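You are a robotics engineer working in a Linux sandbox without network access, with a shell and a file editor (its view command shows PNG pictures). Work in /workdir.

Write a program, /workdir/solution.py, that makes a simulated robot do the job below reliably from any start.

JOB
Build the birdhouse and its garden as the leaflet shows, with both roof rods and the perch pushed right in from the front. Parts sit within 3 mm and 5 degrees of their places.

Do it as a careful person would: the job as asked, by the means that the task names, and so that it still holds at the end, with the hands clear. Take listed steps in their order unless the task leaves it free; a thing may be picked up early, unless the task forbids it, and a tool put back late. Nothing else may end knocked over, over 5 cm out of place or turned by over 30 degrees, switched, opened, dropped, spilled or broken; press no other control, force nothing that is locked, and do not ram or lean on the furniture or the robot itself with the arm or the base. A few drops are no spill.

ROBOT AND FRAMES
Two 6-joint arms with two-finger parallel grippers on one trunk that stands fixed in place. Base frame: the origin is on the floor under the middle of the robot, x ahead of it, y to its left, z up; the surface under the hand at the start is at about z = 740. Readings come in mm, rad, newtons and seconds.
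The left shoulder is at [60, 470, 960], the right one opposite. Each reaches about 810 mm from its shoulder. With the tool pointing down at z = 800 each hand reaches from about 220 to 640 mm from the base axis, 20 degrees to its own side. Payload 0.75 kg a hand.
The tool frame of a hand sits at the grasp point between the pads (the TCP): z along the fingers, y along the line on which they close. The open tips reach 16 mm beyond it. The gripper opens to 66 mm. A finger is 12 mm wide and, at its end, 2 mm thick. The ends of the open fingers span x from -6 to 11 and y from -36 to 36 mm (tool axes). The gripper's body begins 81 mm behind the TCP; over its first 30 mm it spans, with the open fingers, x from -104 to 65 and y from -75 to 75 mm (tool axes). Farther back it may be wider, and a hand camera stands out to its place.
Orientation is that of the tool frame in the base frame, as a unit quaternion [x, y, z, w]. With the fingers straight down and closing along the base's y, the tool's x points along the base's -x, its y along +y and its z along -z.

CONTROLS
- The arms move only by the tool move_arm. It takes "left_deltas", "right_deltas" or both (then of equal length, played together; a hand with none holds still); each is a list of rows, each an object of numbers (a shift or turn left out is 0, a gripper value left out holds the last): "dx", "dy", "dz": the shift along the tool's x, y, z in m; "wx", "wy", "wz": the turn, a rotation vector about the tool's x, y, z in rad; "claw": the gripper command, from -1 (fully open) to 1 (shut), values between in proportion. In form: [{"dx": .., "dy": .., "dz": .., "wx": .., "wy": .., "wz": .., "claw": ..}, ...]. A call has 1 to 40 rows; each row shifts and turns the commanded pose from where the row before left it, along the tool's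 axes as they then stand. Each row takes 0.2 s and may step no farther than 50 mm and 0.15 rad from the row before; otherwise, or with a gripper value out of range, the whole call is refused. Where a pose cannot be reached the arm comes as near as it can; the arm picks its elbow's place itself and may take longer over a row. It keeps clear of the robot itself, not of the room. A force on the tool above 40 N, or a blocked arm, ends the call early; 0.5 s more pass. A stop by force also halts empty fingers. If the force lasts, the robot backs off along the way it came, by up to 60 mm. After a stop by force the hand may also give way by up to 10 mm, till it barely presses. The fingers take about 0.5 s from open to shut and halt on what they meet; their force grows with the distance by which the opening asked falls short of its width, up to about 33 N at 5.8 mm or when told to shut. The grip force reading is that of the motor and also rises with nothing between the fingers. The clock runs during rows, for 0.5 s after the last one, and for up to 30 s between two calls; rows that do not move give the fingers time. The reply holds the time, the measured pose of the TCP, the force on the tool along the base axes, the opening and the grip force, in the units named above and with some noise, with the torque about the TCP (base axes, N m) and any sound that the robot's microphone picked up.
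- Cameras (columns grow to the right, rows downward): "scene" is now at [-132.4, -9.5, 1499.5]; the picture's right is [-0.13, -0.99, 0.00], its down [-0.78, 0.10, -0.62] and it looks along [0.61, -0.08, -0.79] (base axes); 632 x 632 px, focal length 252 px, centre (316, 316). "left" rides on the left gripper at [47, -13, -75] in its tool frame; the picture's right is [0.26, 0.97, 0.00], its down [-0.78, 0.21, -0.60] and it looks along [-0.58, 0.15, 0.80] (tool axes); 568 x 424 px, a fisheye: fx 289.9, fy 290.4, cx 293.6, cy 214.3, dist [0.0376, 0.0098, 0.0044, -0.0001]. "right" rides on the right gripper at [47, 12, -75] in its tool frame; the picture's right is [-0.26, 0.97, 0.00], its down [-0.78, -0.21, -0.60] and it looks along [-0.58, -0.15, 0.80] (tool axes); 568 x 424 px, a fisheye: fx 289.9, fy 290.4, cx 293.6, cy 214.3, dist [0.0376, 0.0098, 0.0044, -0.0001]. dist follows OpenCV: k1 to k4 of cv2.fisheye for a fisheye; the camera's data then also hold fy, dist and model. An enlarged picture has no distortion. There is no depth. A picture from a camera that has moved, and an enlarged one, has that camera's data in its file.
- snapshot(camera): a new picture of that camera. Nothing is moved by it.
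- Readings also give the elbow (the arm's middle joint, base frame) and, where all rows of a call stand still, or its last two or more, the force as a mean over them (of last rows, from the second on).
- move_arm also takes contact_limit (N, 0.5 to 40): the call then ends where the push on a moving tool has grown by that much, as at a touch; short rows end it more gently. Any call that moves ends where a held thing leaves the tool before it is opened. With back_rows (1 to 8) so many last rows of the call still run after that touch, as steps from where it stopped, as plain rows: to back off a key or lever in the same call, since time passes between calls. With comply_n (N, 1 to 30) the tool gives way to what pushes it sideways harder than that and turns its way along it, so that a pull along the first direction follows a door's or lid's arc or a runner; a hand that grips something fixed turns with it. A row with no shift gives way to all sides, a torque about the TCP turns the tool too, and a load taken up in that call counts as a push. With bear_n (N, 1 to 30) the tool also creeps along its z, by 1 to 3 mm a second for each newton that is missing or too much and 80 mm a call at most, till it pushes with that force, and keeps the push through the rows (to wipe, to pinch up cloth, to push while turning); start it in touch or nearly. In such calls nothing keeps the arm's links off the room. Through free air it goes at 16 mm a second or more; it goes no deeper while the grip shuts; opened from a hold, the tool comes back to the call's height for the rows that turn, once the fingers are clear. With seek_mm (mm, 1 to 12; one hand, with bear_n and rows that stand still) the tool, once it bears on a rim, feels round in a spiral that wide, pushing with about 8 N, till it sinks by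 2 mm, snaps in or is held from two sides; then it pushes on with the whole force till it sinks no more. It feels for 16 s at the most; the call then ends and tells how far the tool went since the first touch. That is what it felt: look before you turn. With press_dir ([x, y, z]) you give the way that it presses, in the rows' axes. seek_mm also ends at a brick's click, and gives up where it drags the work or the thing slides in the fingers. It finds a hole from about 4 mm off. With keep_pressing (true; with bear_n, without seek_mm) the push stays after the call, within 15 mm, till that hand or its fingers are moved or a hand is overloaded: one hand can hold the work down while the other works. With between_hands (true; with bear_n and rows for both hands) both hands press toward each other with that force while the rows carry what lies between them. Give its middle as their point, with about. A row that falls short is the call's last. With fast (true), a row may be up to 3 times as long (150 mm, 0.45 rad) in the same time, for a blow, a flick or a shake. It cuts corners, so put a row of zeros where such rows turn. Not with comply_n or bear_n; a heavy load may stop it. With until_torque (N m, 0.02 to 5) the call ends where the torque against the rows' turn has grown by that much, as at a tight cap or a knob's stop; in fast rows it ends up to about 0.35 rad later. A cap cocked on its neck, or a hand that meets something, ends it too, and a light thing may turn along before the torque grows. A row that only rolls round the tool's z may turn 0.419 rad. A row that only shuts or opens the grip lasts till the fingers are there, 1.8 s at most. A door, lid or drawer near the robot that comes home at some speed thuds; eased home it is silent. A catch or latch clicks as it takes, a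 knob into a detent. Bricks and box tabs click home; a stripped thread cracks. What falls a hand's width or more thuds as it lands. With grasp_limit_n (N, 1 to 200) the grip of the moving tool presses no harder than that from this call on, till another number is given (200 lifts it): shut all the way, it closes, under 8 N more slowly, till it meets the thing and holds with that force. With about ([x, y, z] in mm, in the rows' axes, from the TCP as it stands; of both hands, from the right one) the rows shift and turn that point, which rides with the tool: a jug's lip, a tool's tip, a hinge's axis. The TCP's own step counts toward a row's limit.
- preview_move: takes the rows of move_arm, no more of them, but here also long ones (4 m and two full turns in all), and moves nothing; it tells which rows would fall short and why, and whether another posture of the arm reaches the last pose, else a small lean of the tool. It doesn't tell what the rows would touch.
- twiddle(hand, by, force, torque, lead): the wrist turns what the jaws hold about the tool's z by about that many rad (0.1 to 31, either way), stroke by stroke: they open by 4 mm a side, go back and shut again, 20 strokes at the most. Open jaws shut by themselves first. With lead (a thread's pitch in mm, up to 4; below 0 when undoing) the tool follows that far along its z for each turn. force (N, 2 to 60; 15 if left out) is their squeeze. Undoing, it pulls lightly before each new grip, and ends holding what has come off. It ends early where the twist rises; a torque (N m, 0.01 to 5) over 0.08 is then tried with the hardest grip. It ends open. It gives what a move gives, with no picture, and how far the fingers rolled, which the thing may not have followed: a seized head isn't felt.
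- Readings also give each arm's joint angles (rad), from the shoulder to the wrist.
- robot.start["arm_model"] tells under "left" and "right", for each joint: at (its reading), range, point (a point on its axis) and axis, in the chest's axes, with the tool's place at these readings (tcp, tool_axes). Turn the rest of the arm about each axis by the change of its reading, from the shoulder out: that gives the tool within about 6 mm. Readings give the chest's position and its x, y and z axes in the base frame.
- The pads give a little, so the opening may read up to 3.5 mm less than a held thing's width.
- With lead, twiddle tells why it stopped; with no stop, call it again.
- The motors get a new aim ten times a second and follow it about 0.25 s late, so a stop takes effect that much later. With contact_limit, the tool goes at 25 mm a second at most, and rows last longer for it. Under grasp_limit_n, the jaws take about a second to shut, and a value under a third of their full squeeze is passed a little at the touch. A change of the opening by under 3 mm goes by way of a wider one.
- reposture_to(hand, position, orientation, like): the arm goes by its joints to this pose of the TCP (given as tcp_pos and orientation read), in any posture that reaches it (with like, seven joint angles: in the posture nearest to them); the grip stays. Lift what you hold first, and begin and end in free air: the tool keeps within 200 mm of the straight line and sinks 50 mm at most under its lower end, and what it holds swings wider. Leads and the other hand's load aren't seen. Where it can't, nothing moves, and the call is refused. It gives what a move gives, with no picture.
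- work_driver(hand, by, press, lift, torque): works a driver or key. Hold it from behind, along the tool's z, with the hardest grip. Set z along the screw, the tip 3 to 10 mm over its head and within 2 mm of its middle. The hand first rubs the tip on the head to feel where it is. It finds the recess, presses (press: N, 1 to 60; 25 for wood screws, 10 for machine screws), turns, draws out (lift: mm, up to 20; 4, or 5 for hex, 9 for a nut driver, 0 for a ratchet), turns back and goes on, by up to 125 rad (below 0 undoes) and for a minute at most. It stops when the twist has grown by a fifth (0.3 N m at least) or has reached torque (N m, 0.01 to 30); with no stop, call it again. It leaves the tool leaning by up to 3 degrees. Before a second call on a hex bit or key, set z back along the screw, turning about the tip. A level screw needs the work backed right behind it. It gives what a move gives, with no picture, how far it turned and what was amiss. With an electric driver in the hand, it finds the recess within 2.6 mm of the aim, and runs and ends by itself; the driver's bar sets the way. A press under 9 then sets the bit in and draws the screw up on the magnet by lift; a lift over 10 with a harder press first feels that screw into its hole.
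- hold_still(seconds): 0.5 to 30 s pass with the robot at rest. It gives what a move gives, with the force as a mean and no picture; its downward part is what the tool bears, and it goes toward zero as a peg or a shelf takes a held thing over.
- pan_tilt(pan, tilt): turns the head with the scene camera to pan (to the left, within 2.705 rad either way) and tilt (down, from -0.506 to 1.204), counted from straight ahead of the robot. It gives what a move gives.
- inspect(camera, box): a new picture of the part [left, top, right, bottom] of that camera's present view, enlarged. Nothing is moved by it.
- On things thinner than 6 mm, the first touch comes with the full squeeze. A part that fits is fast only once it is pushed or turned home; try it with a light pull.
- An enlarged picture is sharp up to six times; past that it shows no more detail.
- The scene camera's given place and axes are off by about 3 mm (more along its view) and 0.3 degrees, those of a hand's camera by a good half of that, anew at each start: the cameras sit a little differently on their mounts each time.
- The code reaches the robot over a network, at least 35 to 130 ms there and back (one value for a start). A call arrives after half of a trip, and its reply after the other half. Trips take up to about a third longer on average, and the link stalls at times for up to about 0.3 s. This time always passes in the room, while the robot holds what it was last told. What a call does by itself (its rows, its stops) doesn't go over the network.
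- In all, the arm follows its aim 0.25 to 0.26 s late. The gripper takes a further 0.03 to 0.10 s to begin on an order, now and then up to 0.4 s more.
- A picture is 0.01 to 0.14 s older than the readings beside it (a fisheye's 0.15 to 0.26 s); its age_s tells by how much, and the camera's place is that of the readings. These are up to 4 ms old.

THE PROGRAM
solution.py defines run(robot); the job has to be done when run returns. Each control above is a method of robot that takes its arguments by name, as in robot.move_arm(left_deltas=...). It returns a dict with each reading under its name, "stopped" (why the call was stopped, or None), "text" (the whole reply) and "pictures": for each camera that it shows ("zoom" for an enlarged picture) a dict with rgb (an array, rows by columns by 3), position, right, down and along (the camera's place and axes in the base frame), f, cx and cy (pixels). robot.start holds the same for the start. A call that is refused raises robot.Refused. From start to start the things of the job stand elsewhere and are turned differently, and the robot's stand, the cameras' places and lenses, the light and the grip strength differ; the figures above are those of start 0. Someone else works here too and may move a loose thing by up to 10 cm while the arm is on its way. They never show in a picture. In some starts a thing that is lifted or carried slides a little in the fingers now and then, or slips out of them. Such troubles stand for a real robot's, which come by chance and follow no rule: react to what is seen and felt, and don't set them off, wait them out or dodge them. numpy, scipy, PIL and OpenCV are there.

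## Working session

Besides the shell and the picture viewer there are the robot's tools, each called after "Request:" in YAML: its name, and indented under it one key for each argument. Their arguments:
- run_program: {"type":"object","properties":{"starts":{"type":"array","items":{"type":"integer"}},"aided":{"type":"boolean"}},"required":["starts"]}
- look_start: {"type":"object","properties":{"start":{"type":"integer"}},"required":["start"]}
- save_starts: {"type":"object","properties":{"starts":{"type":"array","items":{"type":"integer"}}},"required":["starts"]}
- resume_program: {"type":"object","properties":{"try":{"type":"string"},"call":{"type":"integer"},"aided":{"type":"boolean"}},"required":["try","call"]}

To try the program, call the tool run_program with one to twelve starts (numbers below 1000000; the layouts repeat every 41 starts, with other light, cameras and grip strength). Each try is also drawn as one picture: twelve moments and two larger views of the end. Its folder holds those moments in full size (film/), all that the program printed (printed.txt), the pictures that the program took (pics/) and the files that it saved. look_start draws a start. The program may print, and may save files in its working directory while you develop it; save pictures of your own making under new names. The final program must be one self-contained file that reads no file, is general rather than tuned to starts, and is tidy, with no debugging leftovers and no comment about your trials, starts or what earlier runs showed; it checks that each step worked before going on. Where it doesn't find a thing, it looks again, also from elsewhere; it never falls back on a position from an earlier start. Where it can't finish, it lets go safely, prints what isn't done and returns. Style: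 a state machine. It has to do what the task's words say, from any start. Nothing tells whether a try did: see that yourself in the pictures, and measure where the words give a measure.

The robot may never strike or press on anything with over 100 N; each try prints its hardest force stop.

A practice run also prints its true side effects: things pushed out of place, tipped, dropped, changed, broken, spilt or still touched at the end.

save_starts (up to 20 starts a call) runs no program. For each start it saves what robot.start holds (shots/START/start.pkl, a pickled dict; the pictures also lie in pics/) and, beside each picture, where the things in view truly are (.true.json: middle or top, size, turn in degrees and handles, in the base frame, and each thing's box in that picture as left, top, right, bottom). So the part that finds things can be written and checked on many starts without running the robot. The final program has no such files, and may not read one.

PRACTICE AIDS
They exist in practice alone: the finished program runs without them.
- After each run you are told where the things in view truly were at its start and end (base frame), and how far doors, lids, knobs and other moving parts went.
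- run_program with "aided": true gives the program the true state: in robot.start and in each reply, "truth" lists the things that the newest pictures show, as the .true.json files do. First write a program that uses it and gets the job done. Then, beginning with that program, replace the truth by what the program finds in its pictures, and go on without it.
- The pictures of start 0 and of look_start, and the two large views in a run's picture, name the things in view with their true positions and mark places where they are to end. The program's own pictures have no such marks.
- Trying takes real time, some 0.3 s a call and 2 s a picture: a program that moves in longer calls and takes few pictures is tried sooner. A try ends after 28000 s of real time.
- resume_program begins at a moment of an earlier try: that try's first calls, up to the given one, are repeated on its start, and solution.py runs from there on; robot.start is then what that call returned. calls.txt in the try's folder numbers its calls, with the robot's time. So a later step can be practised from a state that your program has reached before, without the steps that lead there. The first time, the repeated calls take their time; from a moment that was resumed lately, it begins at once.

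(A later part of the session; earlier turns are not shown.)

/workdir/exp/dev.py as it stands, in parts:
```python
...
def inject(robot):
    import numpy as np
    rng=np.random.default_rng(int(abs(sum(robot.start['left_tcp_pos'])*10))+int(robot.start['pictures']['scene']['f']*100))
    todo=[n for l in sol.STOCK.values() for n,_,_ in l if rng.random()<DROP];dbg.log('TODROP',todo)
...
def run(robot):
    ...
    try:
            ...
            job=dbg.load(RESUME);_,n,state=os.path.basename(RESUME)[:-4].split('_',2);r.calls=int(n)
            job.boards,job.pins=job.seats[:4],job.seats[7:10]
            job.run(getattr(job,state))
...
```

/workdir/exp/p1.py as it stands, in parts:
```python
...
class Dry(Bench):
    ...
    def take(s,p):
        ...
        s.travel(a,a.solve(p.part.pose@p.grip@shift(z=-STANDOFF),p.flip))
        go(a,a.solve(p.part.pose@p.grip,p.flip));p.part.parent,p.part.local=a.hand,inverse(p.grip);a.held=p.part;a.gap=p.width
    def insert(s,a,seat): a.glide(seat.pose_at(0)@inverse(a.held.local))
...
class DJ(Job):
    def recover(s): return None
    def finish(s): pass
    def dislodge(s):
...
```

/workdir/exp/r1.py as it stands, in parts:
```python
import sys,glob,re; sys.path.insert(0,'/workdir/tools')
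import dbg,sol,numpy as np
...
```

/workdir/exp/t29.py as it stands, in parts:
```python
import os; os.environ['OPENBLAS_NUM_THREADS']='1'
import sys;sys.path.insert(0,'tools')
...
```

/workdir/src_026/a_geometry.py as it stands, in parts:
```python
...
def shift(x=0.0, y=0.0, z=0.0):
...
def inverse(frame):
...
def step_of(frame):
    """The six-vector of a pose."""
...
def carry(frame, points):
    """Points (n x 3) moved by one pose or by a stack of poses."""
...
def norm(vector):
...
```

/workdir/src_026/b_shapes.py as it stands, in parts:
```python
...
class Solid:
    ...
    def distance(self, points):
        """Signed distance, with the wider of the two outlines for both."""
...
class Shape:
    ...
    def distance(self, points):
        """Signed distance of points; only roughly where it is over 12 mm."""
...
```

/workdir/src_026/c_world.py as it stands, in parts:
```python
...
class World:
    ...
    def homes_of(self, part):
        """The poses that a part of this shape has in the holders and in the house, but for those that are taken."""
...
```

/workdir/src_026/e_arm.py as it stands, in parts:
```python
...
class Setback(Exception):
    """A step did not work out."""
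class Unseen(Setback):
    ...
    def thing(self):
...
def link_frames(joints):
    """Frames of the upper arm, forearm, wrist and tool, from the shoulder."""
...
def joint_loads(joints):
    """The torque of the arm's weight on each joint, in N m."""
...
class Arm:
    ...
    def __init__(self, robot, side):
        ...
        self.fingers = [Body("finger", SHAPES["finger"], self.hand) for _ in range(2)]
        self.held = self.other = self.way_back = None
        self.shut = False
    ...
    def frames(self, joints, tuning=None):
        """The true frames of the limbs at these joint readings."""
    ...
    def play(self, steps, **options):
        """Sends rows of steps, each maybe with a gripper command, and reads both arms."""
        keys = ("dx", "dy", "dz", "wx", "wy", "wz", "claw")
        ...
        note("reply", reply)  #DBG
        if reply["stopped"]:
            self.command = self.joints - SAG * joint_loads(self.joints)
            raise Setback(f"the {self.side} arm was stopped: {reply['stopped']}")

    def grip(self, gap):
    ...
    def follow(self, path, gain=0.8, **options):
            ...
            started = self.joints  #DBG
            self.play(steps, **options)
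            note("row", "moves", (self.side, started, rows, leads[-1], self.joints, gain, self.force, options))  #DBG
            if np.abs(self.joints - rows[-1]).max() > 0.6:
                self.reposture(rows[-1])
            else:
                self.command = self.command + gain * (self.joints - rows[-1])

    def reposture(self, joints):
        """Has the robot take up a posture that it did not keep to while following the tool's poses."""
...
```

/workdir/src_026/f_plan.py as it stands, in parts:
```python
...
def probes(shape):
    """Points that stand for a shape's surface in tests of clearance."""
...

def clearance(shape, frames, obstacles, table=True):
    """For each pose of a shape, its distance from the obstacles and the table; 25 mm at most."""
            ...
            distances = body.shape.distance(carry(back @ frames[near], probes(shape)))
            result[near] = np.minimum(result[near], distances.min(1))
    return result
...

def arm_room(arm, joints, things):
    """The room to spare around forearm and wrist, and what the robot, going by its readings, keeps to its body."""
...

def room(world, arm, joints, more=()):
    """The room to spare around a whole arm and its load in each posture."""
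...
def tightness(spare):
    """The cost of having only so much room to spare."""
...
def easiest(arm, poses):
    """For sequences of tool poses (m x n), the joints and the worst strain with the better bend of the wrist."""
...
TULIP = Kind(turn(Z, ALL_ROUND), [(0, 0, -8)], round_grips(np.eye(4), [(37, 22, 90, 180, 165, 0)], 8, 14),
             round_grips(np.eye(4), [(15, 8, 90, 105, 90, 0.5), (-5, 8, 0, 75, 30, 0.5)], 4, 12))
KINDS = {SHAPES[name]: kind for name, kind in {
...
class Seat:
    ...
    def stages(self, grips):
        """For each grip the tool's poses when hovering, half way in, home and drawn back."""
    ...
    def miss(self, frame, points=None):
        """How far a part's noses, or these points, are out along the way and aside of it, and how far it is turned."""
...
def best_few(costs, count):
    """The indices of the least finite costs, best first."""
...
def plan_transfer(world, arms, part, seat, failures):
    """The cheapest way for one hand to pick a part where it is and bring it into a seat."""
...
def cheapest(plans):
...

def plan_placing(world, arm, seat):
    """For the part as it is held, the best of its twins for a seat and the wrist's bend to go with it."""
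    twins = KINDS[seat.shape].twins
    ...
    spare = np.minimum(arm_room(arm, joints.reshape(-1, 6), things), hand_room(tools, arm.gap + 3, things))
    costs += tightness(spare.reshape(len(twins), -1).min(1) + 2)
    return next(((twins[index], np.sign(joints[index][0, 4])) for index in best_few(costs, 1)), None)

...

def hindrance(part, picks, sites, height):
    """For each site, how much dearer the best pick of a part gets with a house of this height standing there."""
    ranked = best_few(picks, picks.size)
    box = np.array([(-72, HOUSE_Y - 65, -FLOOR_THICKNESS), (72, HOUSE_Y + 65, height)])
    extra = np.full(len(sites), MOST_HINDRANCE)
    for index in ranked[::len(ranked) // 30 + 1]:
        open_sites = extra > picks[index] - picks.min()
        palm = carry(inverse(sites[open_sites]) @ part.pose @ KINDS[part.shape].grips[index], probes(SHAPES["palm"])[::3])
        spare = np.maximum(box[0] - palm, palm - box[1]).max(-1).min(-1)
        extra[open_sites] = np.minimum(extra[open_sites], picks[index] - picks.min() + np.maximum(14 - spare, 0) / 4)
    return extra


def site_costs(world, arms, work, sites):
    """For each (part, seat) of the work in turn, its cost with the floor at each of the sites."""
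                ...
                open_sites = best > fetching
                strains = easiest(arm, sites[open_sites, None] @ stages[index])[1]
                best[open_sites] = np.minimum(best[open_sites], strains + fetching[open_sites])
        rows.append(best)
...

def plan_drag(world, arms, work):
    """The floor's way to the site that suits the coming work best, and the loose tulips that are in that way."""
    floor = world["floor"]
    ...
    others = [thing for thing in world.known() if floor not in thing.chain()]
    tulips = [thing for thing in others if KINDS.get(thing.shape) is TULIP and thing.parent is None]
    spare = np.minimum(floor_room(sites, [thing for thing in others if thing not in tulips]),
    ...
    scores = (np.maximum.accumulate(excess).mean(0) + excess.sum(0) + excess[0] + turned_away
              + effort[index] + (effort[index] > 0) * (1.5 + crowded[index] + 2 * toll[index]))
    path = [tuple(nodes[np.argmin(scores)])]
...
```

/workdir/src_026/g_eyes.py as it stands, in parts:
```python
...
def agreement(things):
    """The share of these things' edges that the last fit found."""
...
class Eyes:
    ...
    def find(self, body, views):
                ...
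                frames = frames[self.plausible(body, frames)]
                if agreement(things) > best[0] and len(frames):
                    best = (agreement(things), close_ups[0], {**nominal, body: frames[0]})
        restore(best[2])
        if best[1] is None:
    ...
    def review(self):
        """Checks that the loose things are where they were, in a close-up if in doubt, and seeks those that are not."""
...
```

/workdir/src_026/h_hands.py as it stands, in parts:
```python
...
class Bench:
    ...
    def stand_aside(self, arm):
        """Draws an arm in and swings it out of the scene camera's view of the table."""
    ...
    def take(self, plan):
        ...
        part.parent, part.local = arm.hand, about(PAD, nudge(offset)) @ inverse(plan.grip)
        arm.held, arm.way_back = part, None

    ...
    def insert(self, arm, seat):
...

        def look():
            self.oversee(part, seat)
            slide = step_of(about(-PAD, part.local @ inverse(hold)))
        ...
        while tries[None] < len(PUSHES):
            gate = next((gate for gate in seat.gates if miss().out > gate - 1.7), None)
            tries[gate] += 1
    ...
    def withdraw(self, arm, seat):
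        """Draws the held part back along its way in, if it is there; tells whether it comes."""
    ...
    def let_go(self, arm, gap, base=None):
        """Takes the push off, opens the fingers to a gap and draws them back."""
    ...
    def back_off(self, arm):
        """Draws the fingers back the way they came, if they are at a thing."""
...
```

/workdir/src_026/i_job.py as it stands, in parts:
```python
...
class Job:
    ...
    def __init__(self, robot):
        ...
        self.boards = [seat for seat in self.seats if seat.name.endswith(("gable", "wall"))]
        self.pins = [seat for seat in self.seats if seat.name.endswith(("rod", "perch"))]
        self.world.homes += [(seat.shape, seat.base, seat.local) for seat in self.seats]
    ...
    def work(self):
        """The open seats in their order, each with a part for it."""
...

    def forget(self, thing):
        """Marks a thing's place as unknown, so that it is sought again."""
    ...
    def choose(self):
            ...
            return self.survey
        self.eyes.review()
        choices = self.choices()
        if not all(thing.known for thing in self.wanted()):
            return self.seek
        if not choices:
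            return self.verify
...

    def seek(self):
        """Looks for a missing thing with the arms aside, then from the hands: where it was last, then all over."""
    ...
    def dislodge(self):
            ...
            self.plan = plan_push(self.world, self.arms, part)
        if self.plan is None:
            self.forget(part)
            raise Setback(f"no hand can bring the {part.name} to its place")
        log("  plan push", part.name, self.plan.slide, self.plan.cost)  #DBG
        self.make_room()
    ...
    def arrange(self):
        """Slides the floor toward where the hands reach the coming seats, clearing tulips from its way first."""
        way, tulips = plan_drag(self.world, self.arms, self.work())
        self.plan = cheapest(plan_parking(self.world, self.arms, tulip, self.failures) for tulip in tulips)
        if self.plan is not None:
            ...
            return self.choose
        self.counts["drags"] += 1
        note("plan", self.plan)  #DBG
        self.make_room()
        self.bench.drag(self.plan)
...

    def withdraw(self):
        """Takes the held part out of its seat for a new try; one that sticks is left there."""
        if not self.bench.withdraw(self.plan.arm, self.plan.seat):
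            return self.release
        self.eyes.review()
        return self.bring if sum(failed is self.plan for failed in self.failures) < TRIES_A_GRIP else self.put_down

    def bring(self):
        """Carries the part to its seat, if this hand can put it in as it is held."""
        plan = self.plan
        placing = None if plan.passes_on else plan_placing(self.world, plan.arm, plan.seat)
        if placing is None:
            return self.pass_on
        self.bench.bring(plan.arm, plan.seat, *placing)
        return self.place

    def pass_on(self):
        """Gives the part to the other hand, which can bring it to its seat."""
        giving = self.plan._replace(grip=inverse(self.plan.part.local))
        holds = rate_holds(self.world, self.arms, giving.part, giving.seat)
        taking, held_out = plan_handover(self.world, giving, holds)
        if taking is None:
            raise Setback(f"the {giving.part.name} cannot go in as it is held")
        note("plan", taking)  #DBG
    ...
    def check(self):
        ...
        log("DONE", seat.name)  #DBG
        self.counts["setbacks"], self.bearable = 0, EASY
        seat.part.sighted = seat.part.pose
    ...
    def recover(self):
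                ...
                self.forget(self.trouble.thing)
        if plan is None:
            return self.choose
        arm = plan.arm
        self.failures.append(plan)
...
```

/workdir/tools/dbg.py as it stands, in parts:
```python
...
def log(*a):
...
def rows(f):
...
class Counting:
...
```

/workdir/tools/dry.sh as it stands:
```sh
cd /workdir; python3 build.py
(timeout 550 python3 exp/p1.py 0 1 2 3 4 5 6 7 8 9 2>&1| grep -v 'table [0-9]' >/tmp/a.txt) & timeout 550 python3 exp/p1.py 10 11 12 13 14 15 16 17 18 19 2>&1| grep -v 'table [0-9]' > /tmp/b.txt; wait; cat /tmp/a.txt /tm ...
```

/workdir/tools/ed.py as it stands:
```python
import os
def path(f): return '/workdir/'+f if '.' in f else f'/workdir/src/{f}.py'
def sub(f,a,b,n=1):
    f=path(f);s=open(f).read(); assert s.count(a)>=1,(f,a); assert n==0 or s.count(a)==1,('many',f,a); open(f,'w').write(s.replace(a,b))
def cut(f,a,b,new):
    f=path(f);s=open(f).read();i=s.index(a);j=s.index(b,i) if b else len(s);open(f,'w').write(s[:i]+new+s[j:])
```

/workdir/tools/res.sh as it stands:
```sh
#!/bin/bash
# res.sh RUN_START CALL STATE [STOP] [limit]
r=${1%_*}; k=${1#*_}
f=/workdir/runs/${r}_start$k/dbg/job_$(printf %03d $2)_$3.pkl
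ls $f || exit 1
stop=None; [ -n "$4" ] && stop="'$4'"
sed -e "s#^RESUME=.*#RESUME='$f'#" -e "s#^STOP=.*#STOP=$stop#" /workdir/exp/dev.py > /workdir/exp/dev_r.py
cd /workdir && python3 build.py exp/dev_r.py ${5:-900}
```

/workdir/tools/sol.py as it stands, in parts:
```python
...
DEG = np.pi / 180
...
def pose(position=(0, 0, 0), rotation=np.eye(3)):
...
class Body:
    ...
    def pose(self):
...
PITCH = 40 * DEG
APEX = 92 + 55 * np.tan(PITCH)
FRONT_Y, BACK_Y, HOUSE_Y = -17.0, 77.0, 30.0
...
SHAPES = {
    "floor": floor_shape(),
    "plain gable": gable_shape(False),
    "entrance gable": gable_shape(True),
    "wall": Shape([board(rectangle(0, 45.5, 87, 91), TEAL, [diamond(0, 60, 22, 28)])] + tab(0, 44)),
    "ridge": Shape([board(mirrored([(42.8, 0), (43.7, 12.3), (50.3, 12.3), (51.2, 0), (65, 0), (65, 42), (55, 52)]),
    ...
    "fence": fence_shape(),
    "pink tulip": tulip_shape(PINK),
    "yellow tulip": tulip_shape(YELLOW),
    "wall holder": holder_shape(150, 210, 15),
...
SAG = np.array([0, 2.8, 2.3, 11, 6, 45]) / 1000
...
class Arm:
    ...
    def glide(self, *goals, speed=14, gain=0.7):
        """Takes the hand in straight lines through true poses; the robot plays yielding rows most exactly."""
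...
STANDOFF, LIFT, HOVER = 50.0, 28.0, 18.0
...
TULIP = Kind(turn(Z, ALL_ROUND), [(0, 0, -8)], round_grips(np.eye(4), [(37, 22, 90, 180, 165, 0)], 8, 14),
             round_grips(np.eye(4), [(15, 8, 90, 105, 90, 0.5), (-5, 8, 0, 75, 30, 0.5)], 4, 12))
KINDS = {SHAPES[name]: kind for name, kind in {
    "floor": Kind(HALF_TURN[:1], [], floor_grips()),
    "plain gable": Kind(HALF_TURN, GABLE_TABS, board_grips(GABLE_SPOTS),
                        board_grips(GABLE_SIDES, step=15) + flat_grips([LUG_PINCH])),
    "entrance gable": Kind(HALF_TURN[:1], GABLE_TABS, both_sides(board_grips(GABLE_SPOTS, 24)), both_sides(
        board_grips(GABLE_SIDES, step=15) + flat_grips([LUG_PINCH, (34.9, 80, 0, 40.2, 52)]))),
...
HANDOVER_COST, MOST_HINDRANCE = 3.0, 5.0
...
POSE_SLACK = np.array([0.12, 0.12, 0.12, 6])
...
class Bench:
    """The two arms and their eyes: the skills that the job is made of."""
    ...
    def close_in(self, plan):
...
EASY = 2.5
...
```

```bash
cd /workdir && cat > /tmp/e1.py <<'E'
import sys;sys.path.insert(0,'/workdir/tools')
from ed import *
# berth
sub('f_plan','''def clearance(shape, frames, obstacles, table=True):''','''def teeters(body):
    """Whether a thing is a loose tulip, which the least touch may topple."""
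    return body.parent is None and body.name.endswith("tulip")


def clearance(shape, frames, obstacles, table=True):''')
sub('f_plan','''            result[near] = np.minimum(result[near], distances.min(1))''','''            result[near] = np.minimum(result[near], distances.min(1) - 5 * teeters(body))''')
sub('f_plan','''    tulips = [thing for thing in others if KINDS.get(thing.shape) is TULIP and thing.parent is None]''','''    tulips = [thing for thing in others if teeters(thing)]''')
# deck
cut('f_plan','def arm_room','def room','''def deck_room(tools):
    """The room to spare, in each pose of the tool, over what the robot keeps between its hand and its own body."""
    corners = np.unique(SHAPES["palm"].quads.reshape(-1, 3), axis=0)
    return SHAPES["deck"].distance(carry(tools, corners)).min(-1) - 14


def arm_room(arm, joints, things):
    """The room to spare around forearm and wrist, and what the robot, going by its readings, keeps to its body."""
    _, fore, wrist, _ = arm.frames(joints)
    return np.minimum.reduce([clearance(SHAPES["forearm"], fore, things) - 10,
                              clearance(SHAPES["wrist"], wrist, things) - 8,
                              deck_room(arm.shoulder @ link_frames(joints)[3])])


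''')
sub('f_plan','''                strains = easiest(arm, sites[open_sites, None] @ stages[index])[1]
''','''                tools = sites[open_sites, None] @ stages[index]
                strains = easiest(arm, tools)[1] + tightness(deck_room(tools[:, 0]))
''')
# placing
sub('f_plan','''def plan_placing(world, arm, seat):
    """For the part as it is held, the best of its twins for a seat and the wrist's bend to go with it."""''','''def plan_placing(world, arm, seat, failed):
    """The held part's best twin for a seat and the wrist's bend for it; the present one has failed so many times."""''')
sub('f_plan','''    costs += tightness(spare.reshape(len(twins), -1).min(1) + 2)
''','''    costs += tightness(spare.reshape(len(twins), -1).min(1) + 2) + failed / 2 * (norm(step_of(twins)[:, 3:]) < 20 * DEG)
''')
# hindrance
cut('f_plan','def hindrance','def site_costs','''def hindrance(part, picks, sites, height):
    """For each site, how much dearer the best pick of a part gets with a house of this height standing there."""
    ranked, extra = best_few(picks, picks.size), np.full(len(sites), MOST_HINDRANCE)
    swept = carry(shift(z=[0, -STANDOFF]), probes(SHAPES["palm"])).reshape(-1, 3)[::5]
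    for index in ranked[::len(ranked) // 30 + 1]:
        open_sites = extra > picks[index] - picks.min()
        x, y, z = carry(inverse(sites[open_sites]) @ part.pose @ KINDS[part.shape].grips[index], swept).T
        over_roof = np.abs(x) * np.sin(PITCH) + (z - APEX) * np.cos(PITCH) - 20
        spare = np.maximum.reduce([np.abs(x) - 72, np.abs(y - HOUSE_Y) - 65, z - height, over_roof]).min(0)
        extra[open_sites] = np.minimum(extra[open_sites], picks[index] - picks.min() + np.maximum(14 - spare, 0) / 4)
    return extra


''')
sub('f_plan','''def plan_drag(world, arms, work):
    """The floor's way to the site that suits the coming work best, and the loose tulips that are in that way."""''','''def plan_drag(world, arms, work, reluctance):
    """The floor's way to the site that suits the coming work best, and the loose tulips that are in that way.

    The reluctance is the gain that it takes to move the floor at all.
    """''')
sub('f_plan','(1.5 + crowded[index]','(reluctance + crowded[index]')
sub('f_plan','(-5, 8, 0, 75, 30, 0.5)], 4, 12))','(-5, 8, 0, 75, 30, 5)], 5, 12))')
# out of reach
sub('e_arm','''        """Sends rows of steps, each maybe with a gripper command, and reads both arms."""''','''        """Sends rows of steps, each maybe with a gripper command; reads both arms and tells whether all were reached."""''')
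sub('e_arm','''        if reply["stopped"]:
            self.command = self.joints - SAG * joint_loads(self.joints)
            raise Setback(f"the {self.side} arm was stopped: {reply['stopped']}")
''','''        reached = not reply["stopped"] and "out of reach" not in reply["text"]
        if not reached:
            self.command = self.joints - SAG * joint_loads(self.joints)
        if reply["stopped"]:
            raise Setback(f"the {self.side} arm was stopped: {reply['stopped']}")
        return reached
''')
sub('e_arm','''            self.play(steps, **options)
''','''            reached = self.play(steps, **options)
''')
sub('e_arm','''            if np.abs(self.joints - rows[-1]).max() > 0.6:
                self.reposture(rows[-1])
            else:
                self.command = self.command + gain * (self.joints - rows[-1])
''','''            miss = self.joints - rows[-1]
            if np.abs(miss).max() > 0.6:
                self.reposture(rows[-1])
            elif reached:
                self.command = self.command + gain * miss
            elif np.abs(miss).max() > 0.1:
                raise Setback(f"the {self.side} arm fell short of its goal")
''')
# find
sub('g_eyes','''                if agreement(things) > best[0] and len(frames):
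                    best = (agreement(things), close_ups[0], {**nominal, body: frames[0]})
''','''                at_home = any(np.allclose(body.pose, home, 0, POSE_SLACK) for home in self.world.homes_of(body))
                merit = agreement(things) * (1.2 if at_home else 1 - most_tilt / 1500)
                if merit > best[0] and len(frames):
                    best = (merit, close_ups[0], {**nominal, body: frames[0]})
''')
# waiting
sub('e_arm','self.held = self.other = self.way_back = None','self.held = self.errand = self.other = self.way_back = None')
sub('h_hands','arm.held, arm.way_back = part, None','arm.held, arm.errand, arm.way_back = part, plan, None')
sub('i_job','''        self.pins = [seat''','''        self.ridge = next(seat for seat in self.seats if seat.name == "ridge")
        self.pins = [seat''')
sub('i_job','''        self.eyes.review()
        choices = self.choices()
''','''        self.eyes.review()
        if any(arm.held is not None for arm in self.arms):
            return self.resume
        choices = self.choices()
''')
sub('i_job','''    def seek(self):''','''    def resume(self):
        """Goes on with the part that a hand holds, once the other hand has set a leaning board upright."""
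        arm, choices = next(arm for arm in self.arms if arm.held is not None), self.choices()
        self.plan = arm.errand
        if self.plan.seat not in self.seats or any(seat is self.plan.seat for _, seat in choices):
            return self.bring
        mending = cheapest(plan_transfer(self.world, [arm.other], part, seat, self.failures)
                           for part, seat in choices if part is seat.part)
        self.plan = mending or self.plan
        return self.put_down if mending is None else self.pick

    def seek(self):''')
cut('i_job','    def withdraw(self):','    def pass_on','''    def withdraw(self):
        """Takes the held part out of its seat for a new try; one that sticks is left there."""
        arm = self.plan.arm
        if not self.bench.withdraw(arm, self.plan.seat):
            return self.release
        if isinstance(self.trouble, Unseen) and self.tries() > 1:
            self.bench.stand_aside(arm)
        if self.tries() < TRIES_A_GRIP and arm.other.held is None and not self.ridge.done:
            self.plan = None
            return self.check_boards
        self.eyes.review()
        return self.bring if self.tries() < TRIES_A_GRIP else self.put_down

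    def bring(self):
        """Carries the part to its seat, if this hand can put it in as it is held."""
        plan = self.plan
        placing = None if plan.passes_on else plan_placing(self.world, plan.arm, plan.seat, self.tries())
        if placing is None:
            return self.pass_on if plan.arm.other.held is None else self.put_down
        self.bench.bring(plan.arm, plan.seat, *placing)
        return self.place

''')
sub('i_job','''    def forget(self, thing):''','''    def tries(self):
        """How often the present plan has met a setback."""
        return sum(failed is self.plan for failed in self.failures)

    def forget(self, thing):''')
cut('i_job','''        if plan is None:
            return self.choose
        arm = plan.arm''','    def finish','''        if plan is not None:
            self.failures.append(plan)
        for arm in self.arms:
            if arm.held is not None and arm.gap < arm.errand.width - 4:
                self.forget(arm.held)
                arm.held = None
            if arm.held is None and arm.shut:
                bench.let_go(arm, arm.gap + 4.5)
            bench.back_off(arm)
        if plan is None:
            return self.choose
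        if plan.arm.held is not None:
            return self.withdraw
        self.plan = None
        bench.stand_aside(plan.arm)
        return self.choose

''')
sub('i_job','''        if self.plan is None:
            self.forget(part)
''','''        if self.plan is None:
            self.counts["dead ends"] += 1
            self.forget(part)
''')
sub('i_job','''        way, tulips = plan_drag(self.world, self.arms, self.work())
''','''        reluctance = 1.5 + 0.25 * sum(seat.done for seat in self.seats) - 2 * self.counts["dead ends"]
        way, tulips = plan_drag(self.world, self.arms, self.work(), reluctance)
''')
sub('i_job','''        self.counts["drags"] += 1
''','''        self.counts["drags"] += 1
        self.counts["dead ends"] = 0
''')
sub('i_job','''        self.counts["setbacks"], self.bearable = 0, EASY''','''        self.counts["setbacks"], self.counts["dead ends"], self.bearable = 0, 0, EASY''')
sub('exp/dev.py','job.boards,job.pins=job.seats[:4],job.seats[7:10]','''job.ridge=job.seats[4]
            for a in job.arms: a.errand=getattr(a,'errand',job.plan)''')
sub('exp/p1.py','a.held=p.part;','a.held=p.part;a.errand=p;')
E
python3 /tmp/e1.py && time bash tools/dry.sh 2>&1 | cut -c1-190
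```

```text
0 (500,-69,-83): DRAGr4(420,-29,-38) BGl0.2 FGl0.3 LWl1.7 DRAGr4(420,-49,-98) >l4.3 RWr3.9 Rr0.2 RRPr0.9 LRPr0.9 RRr0.0 LRr1.0 Pr3.4 PTl0.1 YTl0.5 LFl0.9 RFl1.8 [36s]
1 (515,57,175): GHl0.0 GHl0.0 DRAGl9(355,37,-80) BGl0.0 FGl0.0 LWl0.0 RWl1.4 Rr0.5 RRPr0.6 LRPr1.2 RRr0.0 LRr0.9 >r4.2 Pl3.5 YTl0.7 PTl0.7 LFl1.9 RFl1.9 [34s]
2 (537,28,-73): DRAGl5(437,8,-87) BGl1.1 FGl0.2 LWl1.1 >l6.6 RWr6.1 Rr0.9 RRPr1.1 LRPr1.5 RRr0.0 LRr0.9 Pr1.4 PTl0.4 YTl0.4 LFl0.9 RFl1.3 [21s]
3 (552,-62,-90): GHl0.4 DRAGr4(472,-82,-60) BGl1.1 FGl1.0 >l7.2 LWr6.9 DRAGl3(452,-82,-105) >l4.2 RWr3.8 Rr0.2 RRPr1.0 LRPr1.2 RRr0.0 LRr0.9 Pr2.2 PTl0.1 YTl0.8 LFl0.9 RFl2.6 [35s]
4 (543,51,-77): DRAGl7(403,71,-77) BGl0.1 FGl0.0 LWl0.0 RWl1.3 Rr1.4 LRPr0.9 RRPr1.5 RRr0.4 LRr1.0 DRAGr2(443,71,-91) Pr2.6 PTl0.1 YTl0.1 LFl1.3 RFl1.3 [19s]
5 (547,-16,-110): GHl0.0 GHl0.0 DRAGr8(387,44,-80) BGl0.1 FGl0.1 LWl0.2 RWl2.2 Rr0.8 RRPr1.0 LRPr1.4 RRr0.1 LRr1.0 Pr1.3 PTl0.1 YTl0.4 LFl1.8 RFl1.9 [25s]
6 (457,7,-91): DRAGl6(337,7,-91) BGl0.1 FGl0.0 LWl0.0 RWl2.0 Rr0.2 LRPr0.8 RRPr2.0 RRr0.0 LRr1.0 >r4.1 Pl3.5 PTl0.7 YTl1.0 LFl1.2 RFl1.9 [21s]
7 (456,54,83): DRAGl14(436,74,-82) BGl0.2 FGl0.1 LWl0.3 RWl2.2 DRAGr3(436,14,-82) Rr1.1 RRPr0.4 LRPr1.2 RRr0.4 LRr0.6 >r6.0 Pl3.8 PTl0.1 YTl0.5 LFl1.0 RFl1.8 [25s]
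8 (365,-10,12): DRAGl6(345,50,-78) BGl0.0 FGl0.0 LWl0.0 RWl0.9 Rr0.6 RRPr0.7 LRPr1.2 RRr0.0 LRr1.0 >r4.1 Pl3.5 YTl0.3 LFl1.9 RFl1.9 PTl2.5 [24s]
9 (468,115,-99): DRAGl4(388,115,-54) BGl0.0 FGl0.0 LWl0.0 RWl0.3 Rr1.9 RRPr0.4 LRPr1.0 RRr0.4 LRr0.6 >r3.7 Pl3.2 PTl0.1 YTl0.1 RFl1.3 LFl1.9 [22s]
10 (556,99,-179): GHl0.0 DRAGl7(416,79,-74) BGl0.1 FGl0.0 LWl0.0 RWl1.8 Rr2.1 RRPr0.8 LRPr1.3 RRr0.8 LRr1.0 >r3.8 Pl3.2 PTl0.1 YTl0.1 LFl1.3 RFl1.3 [32s]
11 (541,-31,-87): GHl0.0 DRAGr8(381,-51,-87) BGl0.9 FGl0.2 LWl2.1 DRAGr2(401,-91,-87) >l3.6 RWr3.2 Rr0.0 RRPr1.1 LRPr1.4 LRr0.0 RRr0.0 Pr1.2 PTl0.1 LFl0.9 RFr1.6 YTl2.6 [36s]
12 (410,39,162): DRAGl8(370,59,-78) BGl0.0 FGl0.0 LWl0.0 RWl1.1 Rr0.9 RRPr0.6 LRPr1.2 RRr0.1 LRr1.0 >r4.2 Pl3.5 PTl0.1 YTl0.2 LFl1.8 RFl1.9 [22s]
13 (455,62,-99): DRAGl5(355,42,-84) BGl0.0 FGl0.0 LWl0.0 RWl1.1 Rr0.7 LRPr1.1 RRPr1.3 RRr0.0 LRr1.0 >r7.4 Pl4.8 YTl0.1 PTl0.7 LFl1.6 RFl1.9 [18s]
14 (526,0,-90): GHl0.0 DRAGl6(406,80,-75) BGl0.1 FGl0.0 LWl0.0 RWl1.2 Rr1.9 LRPr0.7 RRPr1.8 RRr0.6 LRr1.0 Pr2.1 PTl0.1 YTl0.1 RFl1.3 LFl1.6 [19s]
15 (463,-68,-99): DRAGr5(363,-28,-99) BGl0.8 FGl0.1 LWl0.8 >l6.3 RWr6.0 Rr0.1 LRPr1.6 RRPr1.7 RRr0.0 LRr1.0 Pr1.4 PTl0.1 LFl0.9 YTl1.1 RFl1.9 [18s]
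16 (434,88,-90): DRAGl2(394,88,-60) BGl0.0 FGl0.0 LWl0.0 RWl1.1 Rr1.2 LRPr0.4 RRPr0.5 LRr0.5 RRr0.8 DRAGr2(434,88,-90) Pr2.7 YTl0.1 PTl0.2 LFl0.9 RFl1.3 [20s]
17 (537,74,-104): GHl0.0 DRAGl6(417,114,-44) BGl0.0 FGl0.0 LWl0.0 RWl1.4 Rr1.9 RRPr0.4 LRPr0.9 RRr0.0 LRr0.0 DRAGr4(417,94,-104) >r5.5 Pl3.7 YTl0.1 PTl0.2 LFl1.1 RFl1.3 [26s]
18 (503,-35,-92): GHl0.0 DRAGr6(383,-35,-92) BGl0.8 FGl0.2 LWl1.2 >l5.9 RWr3.7 Rr0.1 RRPr0.6 LRPr1.2 RRr0.0 LRr0.6 >r4.1 Pl3.6 PTl0.1 YTl0.5 LFl0.9 RFl2.9 [31s]
19 (461,-27,-104): DRAGr3(401,33,-89) BGl0.4 FGl0.0 LWl0.2 RWl3.2 Rr1.2 LRPr1.0 RRPr1.7 RRr0.0 LRr1.0 Pr1.4 PTl0.1 YTl0.3 LFl0.9 RFl1.3 [20s]
real	4m23.912s
user	8m22.999s
sys	0m0.696s
```

```bash
cd /workdir && cat > /tmp/e2.py <<'E'
import sys;sys.path.insert(0,'/workdir/tools')
from ed import *
sub('h_hands','''        def look():
            self.oversee''','''        def past(gate):
            return miss().out < gate - (4.5 if level and gate == seat.gates[0] else 1.7)

        def look():
            self.oversee''')
sub('h_hands','if miss().out > gate - 1.7), None)','if not past(gate)), None)')
E
python3 /tmp/e2.py; awk 'length>120 && !/#DBG/{print FILENAME": "FNR}' src/*.py; ls runs/026_start22/dbg/job_2[0-9]*; python3 tools/lg.py 026_22 'STATE|SETB|DONE' 280 480 | head -20
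```

```text
src/e_arm.py: 211
runs/026_start22/dbg/job_207_choose.pkl
runs/026_start22/dbg/job_208_pick.pkl
runs/026_start22/dbg/job_221_bring.pkl
runs/026_start22/dbg/job_222_place.pkl
281 STATE check call 187
281 DONE R wall
281 STATE check_boards call 190
281 STATE choose call 190
281 STATE arrange call 191
315 STATE choose call 207
315 STATE pick call 208
341 STATE bring call 221
345 STATE place call 222
429 SETBACK place the ridge does not go in 
429 STATE recover call 306
429 STATE withdraw call 306
433 STATE bring call 312
435 STATE place call 313
```

```bash
cd /workdir && python3 - <<'E'
import sys;sys.path.insert(0,'/workdir/tools')
from ed import *
sub('e_arm','"""Sends rows of steps, each maybe with a gripper command; reads both arms and tells whether all were reached."""','"""Sends rows of steps, each maybe with a gripper command; reads both arms and tells if all were reached."""')
E
bash tools/res.sh 026_22 222 place 'ridge' 2000
```

```text
/workdir/runs/026_start22/dbg/job_222_place.pkl
```

Request:
resume_program:
  try: "026_start22"
  call: 222

```text
start 22: the program ran to its end; ended at 500 s after 146 calls; force stops 0; side effects: none; picture: runs/027_start22/film.png
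truly, at the start (base frame, mm): birdhouse floor middle [457.0, 91.0, 749.0], turned -173.0 degrees; plain gable middle [551.0, 417.0, 818.0], turned -1.0 degrees; entrance gable middle [550.0, 360.0, 818.0], turned -1.0 degrees; side wall middle [549.0, 309.0, 796.0], turned -1.0 degrees; roof panel middle [548.0, -185.0, 787.0], turned 178.0 degrees; side wall middle [549.0, 255.0, 796.0], turned -1.0 degrees; roof panel middle [551.0, -239.0, 787.0], turned 178.0 degrees; ridge board middle [546.0, -131.0, 771.0], turned 3.0 degrees; picket fence middle [390.0, 336.0, 770.0], turned -5.0 degrees; wooden tulip middle [303.0, 326.0, 767.0], turned -97.0 degrees; picket fence middle [386.0, 286.0, 770.0], turned -5.0 degrees; wooden tulip middle [303.0, 248.0, 767.0], turned 151.0 degrees; roof rod middle [375.0, -119.0, 765.0], turned -3.0 degrees; roof rod middle [330.0, -116.0, 765.0], turned -3.0 degrees; perch middle [419.0, -123.0, 765.0], turned -3.0 degrees; rod rest middle [374.0, -123.0, 754.0], turned -3.0 degrees
truly, at the end (base frame, mm): birdhouse floor middle [379.0, 62.0, 749.0], turned -83.0 degrees; plain gable middle [456.0, 71.0, 821.0], turned -83.0 degrees; entrance gable middle [360.0, 59.0, 821.0], turned -83.0 degrees; side wall middle [403.0, 117.0, 799.0], turned 7.0 degrees; roof panel middle [549.0, -184.0, 787.0], turned 171.0 degrees; side wall middle [415.0, 14.0, 799.0], turned 7.0 degrees; roof panel middle [551.0, -238.0, 787.0], turned 171.0 degrees; ridge board middle [410.0, 65.0, 892.0], turned 7.0 degrees; picket fence middle [390.0, 336.0, 770.0], turned -5.0 degrees; wooden tulip middle [303.0, 326.0, 767.0], turned -97.0 degrees; picket fence middle [386.0, 286.0, 770.0], turned -5.0 degrees; wooden tulip middle [303.0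, 248.0, 767.0], turned 151.0 degrees; roof rod middle [375.0, -119.0, 765.0], turned -3.0 degrees; roof rod middle [330.0, -116.0, 765.0], turned -3.0 degrees; perch middle [419.0, -123.0, 765.0], turned -3.0 degrees; garden holder middle [392.0, 361.0, 747.0], turned -95.0 degrees
CRASH SystemExit('stop')
done 5 setbacks 1 ['place: the ridge does not go in']
```

```bash
cd /workdir && python3 tools/lg.py 027_22 'STATE|SETB|DONE|LEANS|plan|miss' 425 520 130 | head -40
```

```text
425 miss ridge [13.8 0.8 0.2] [0.2 -0.7 13.7 0.1 0.1 -0.1] pad [0.7 -0.2 29.8]
432 miss ridge [14.4 0.5 0.3] [0.4 0.1 14.1 -0.1 0.3 0.2] pad [0.7 -0.2 29.7]
435 SETBACK place the ridge does not go in 
435 STATE recover call 311
435 STATE withdraw call 311
437 miss ridge [24.1 1.1 1.2] [-0.9 -0.4 23.1 -0.1 1.1 0.2] pad [0.7 -0.2 29.7]
440 STATE check_boards call 316
440 miss front gable [0.2 0.4 4.1] [0.2 -0.3 0.2 4.1 0.0 -0.0] pad [3.7 17.9 8.6]
440 LEANS front gable True
440 STATE choose call 319
440 STATE resume call 320
440 STATE pick call 320
440 plan EG -> front gable L cost 2.3 pad [-36. 0. 92.] z [0.1 -0.5 -0.9] xz -0.5 flip 1
458 STATE place call 328
458 miss front gable [0.2 0.5 3.8] [0.2 -0.1 0.2 3.8 0.0 0.] pad [-36.2 -0.0 92.1]
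461 miss front gable [0. 0.3 0.2] [0.3 0.1 -0.0 0.2 0.0 -0.] pad [-36.2 -0.0 92.0]
461 STATE release call 335
467 STATE check call 338
467 miss front gable [-0.0 0.3 0.1] [0.2 0.2 -0.0 -0.1 0.0 0.0] pad [3.8 16.8 10.1]
467 DONE front gable
467 STATE check_boards call 341
467 STATE choose call 341
467 STATE resume call 342
467 STATE bring call 342
478 STATE place call 345
478 miss ridge [46.0 3.5 0.7] [-2.3 2.1 45.7 -0.1 0.3 0.6] pad [0.6 -0.2 29.7]
487 miss ridge [18.0 0.9 0.3] [0.1 0.8 17.8 0.1 -0.2 0.1] pad [0.6 -0.2 29.6]
493 miss ridge [0.6 0.8 0.2] [0.5 -0.5 0.6 0.2 -0.1 -0.2] pad [0.6 -0.2 29.6]
493 STATE release call 362
499 STATE check call 365
499 miss ridge [0.4 0.7 0.2] [0.4 -0.4 0.4 -0.1 0.0 -0.2] pad [-30.4 -3.6 -98.1]
499 DONE ridge
499 STATE choose call 368
```

```bash
cd /workdir && cat > exp/tulip.py <<'E'
import os; os.environ['OPENBLAS_NUM_THREADS']='1'
import sol,dbg,traceback,cv2,numpy as np
cv2.setNumThreads(1)
said=[]
sol.print=lambda *a: said.append(' '.join(map(str,a)))
def run(robot):
    rng=np.random.default_rng(int(abs(sum(robot.start['left_tcp_pos'])*10)))
    todo=['pink tulip','yellow tulip'];old=sol.Bench.grasp
    def grasp(self,plan):
        if plan.part.name in todo:
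            todo.remove(plan.part.name);self.close_in(plan)
            plan.arm.glide(plan.arm.hand.pose@sol.shift(y=13*rng.choice([-1,1])),speed=7)
            self.back_off(plan.arm)
            dbg.log('INJECT',plan.part.name);job.plan=None;self.stand_aside(plan.arm);raise sol.Setback('injected knock')
        old(self,plan)
    sol.Bench.grasp=grasp
    r=dbg.Counting(robot);job=None
    try:
        job=sol.Job(r);job.seats=job.seats[-2:];job.steps=[job.seats];job.ridge.done=True;job.bearable=sol.EASY
        job.run(job.survey)
    except BaseException as e:
        dbg.log('CRASH',traceback.format_exc());print('CRASH',repr(e))
    print('done',sum(s.done for s in job.seats),'setbacks',len(said),said[-1:] )
E
python3 build.py exp/tulip.py 1500
```

```text
(no output)
```

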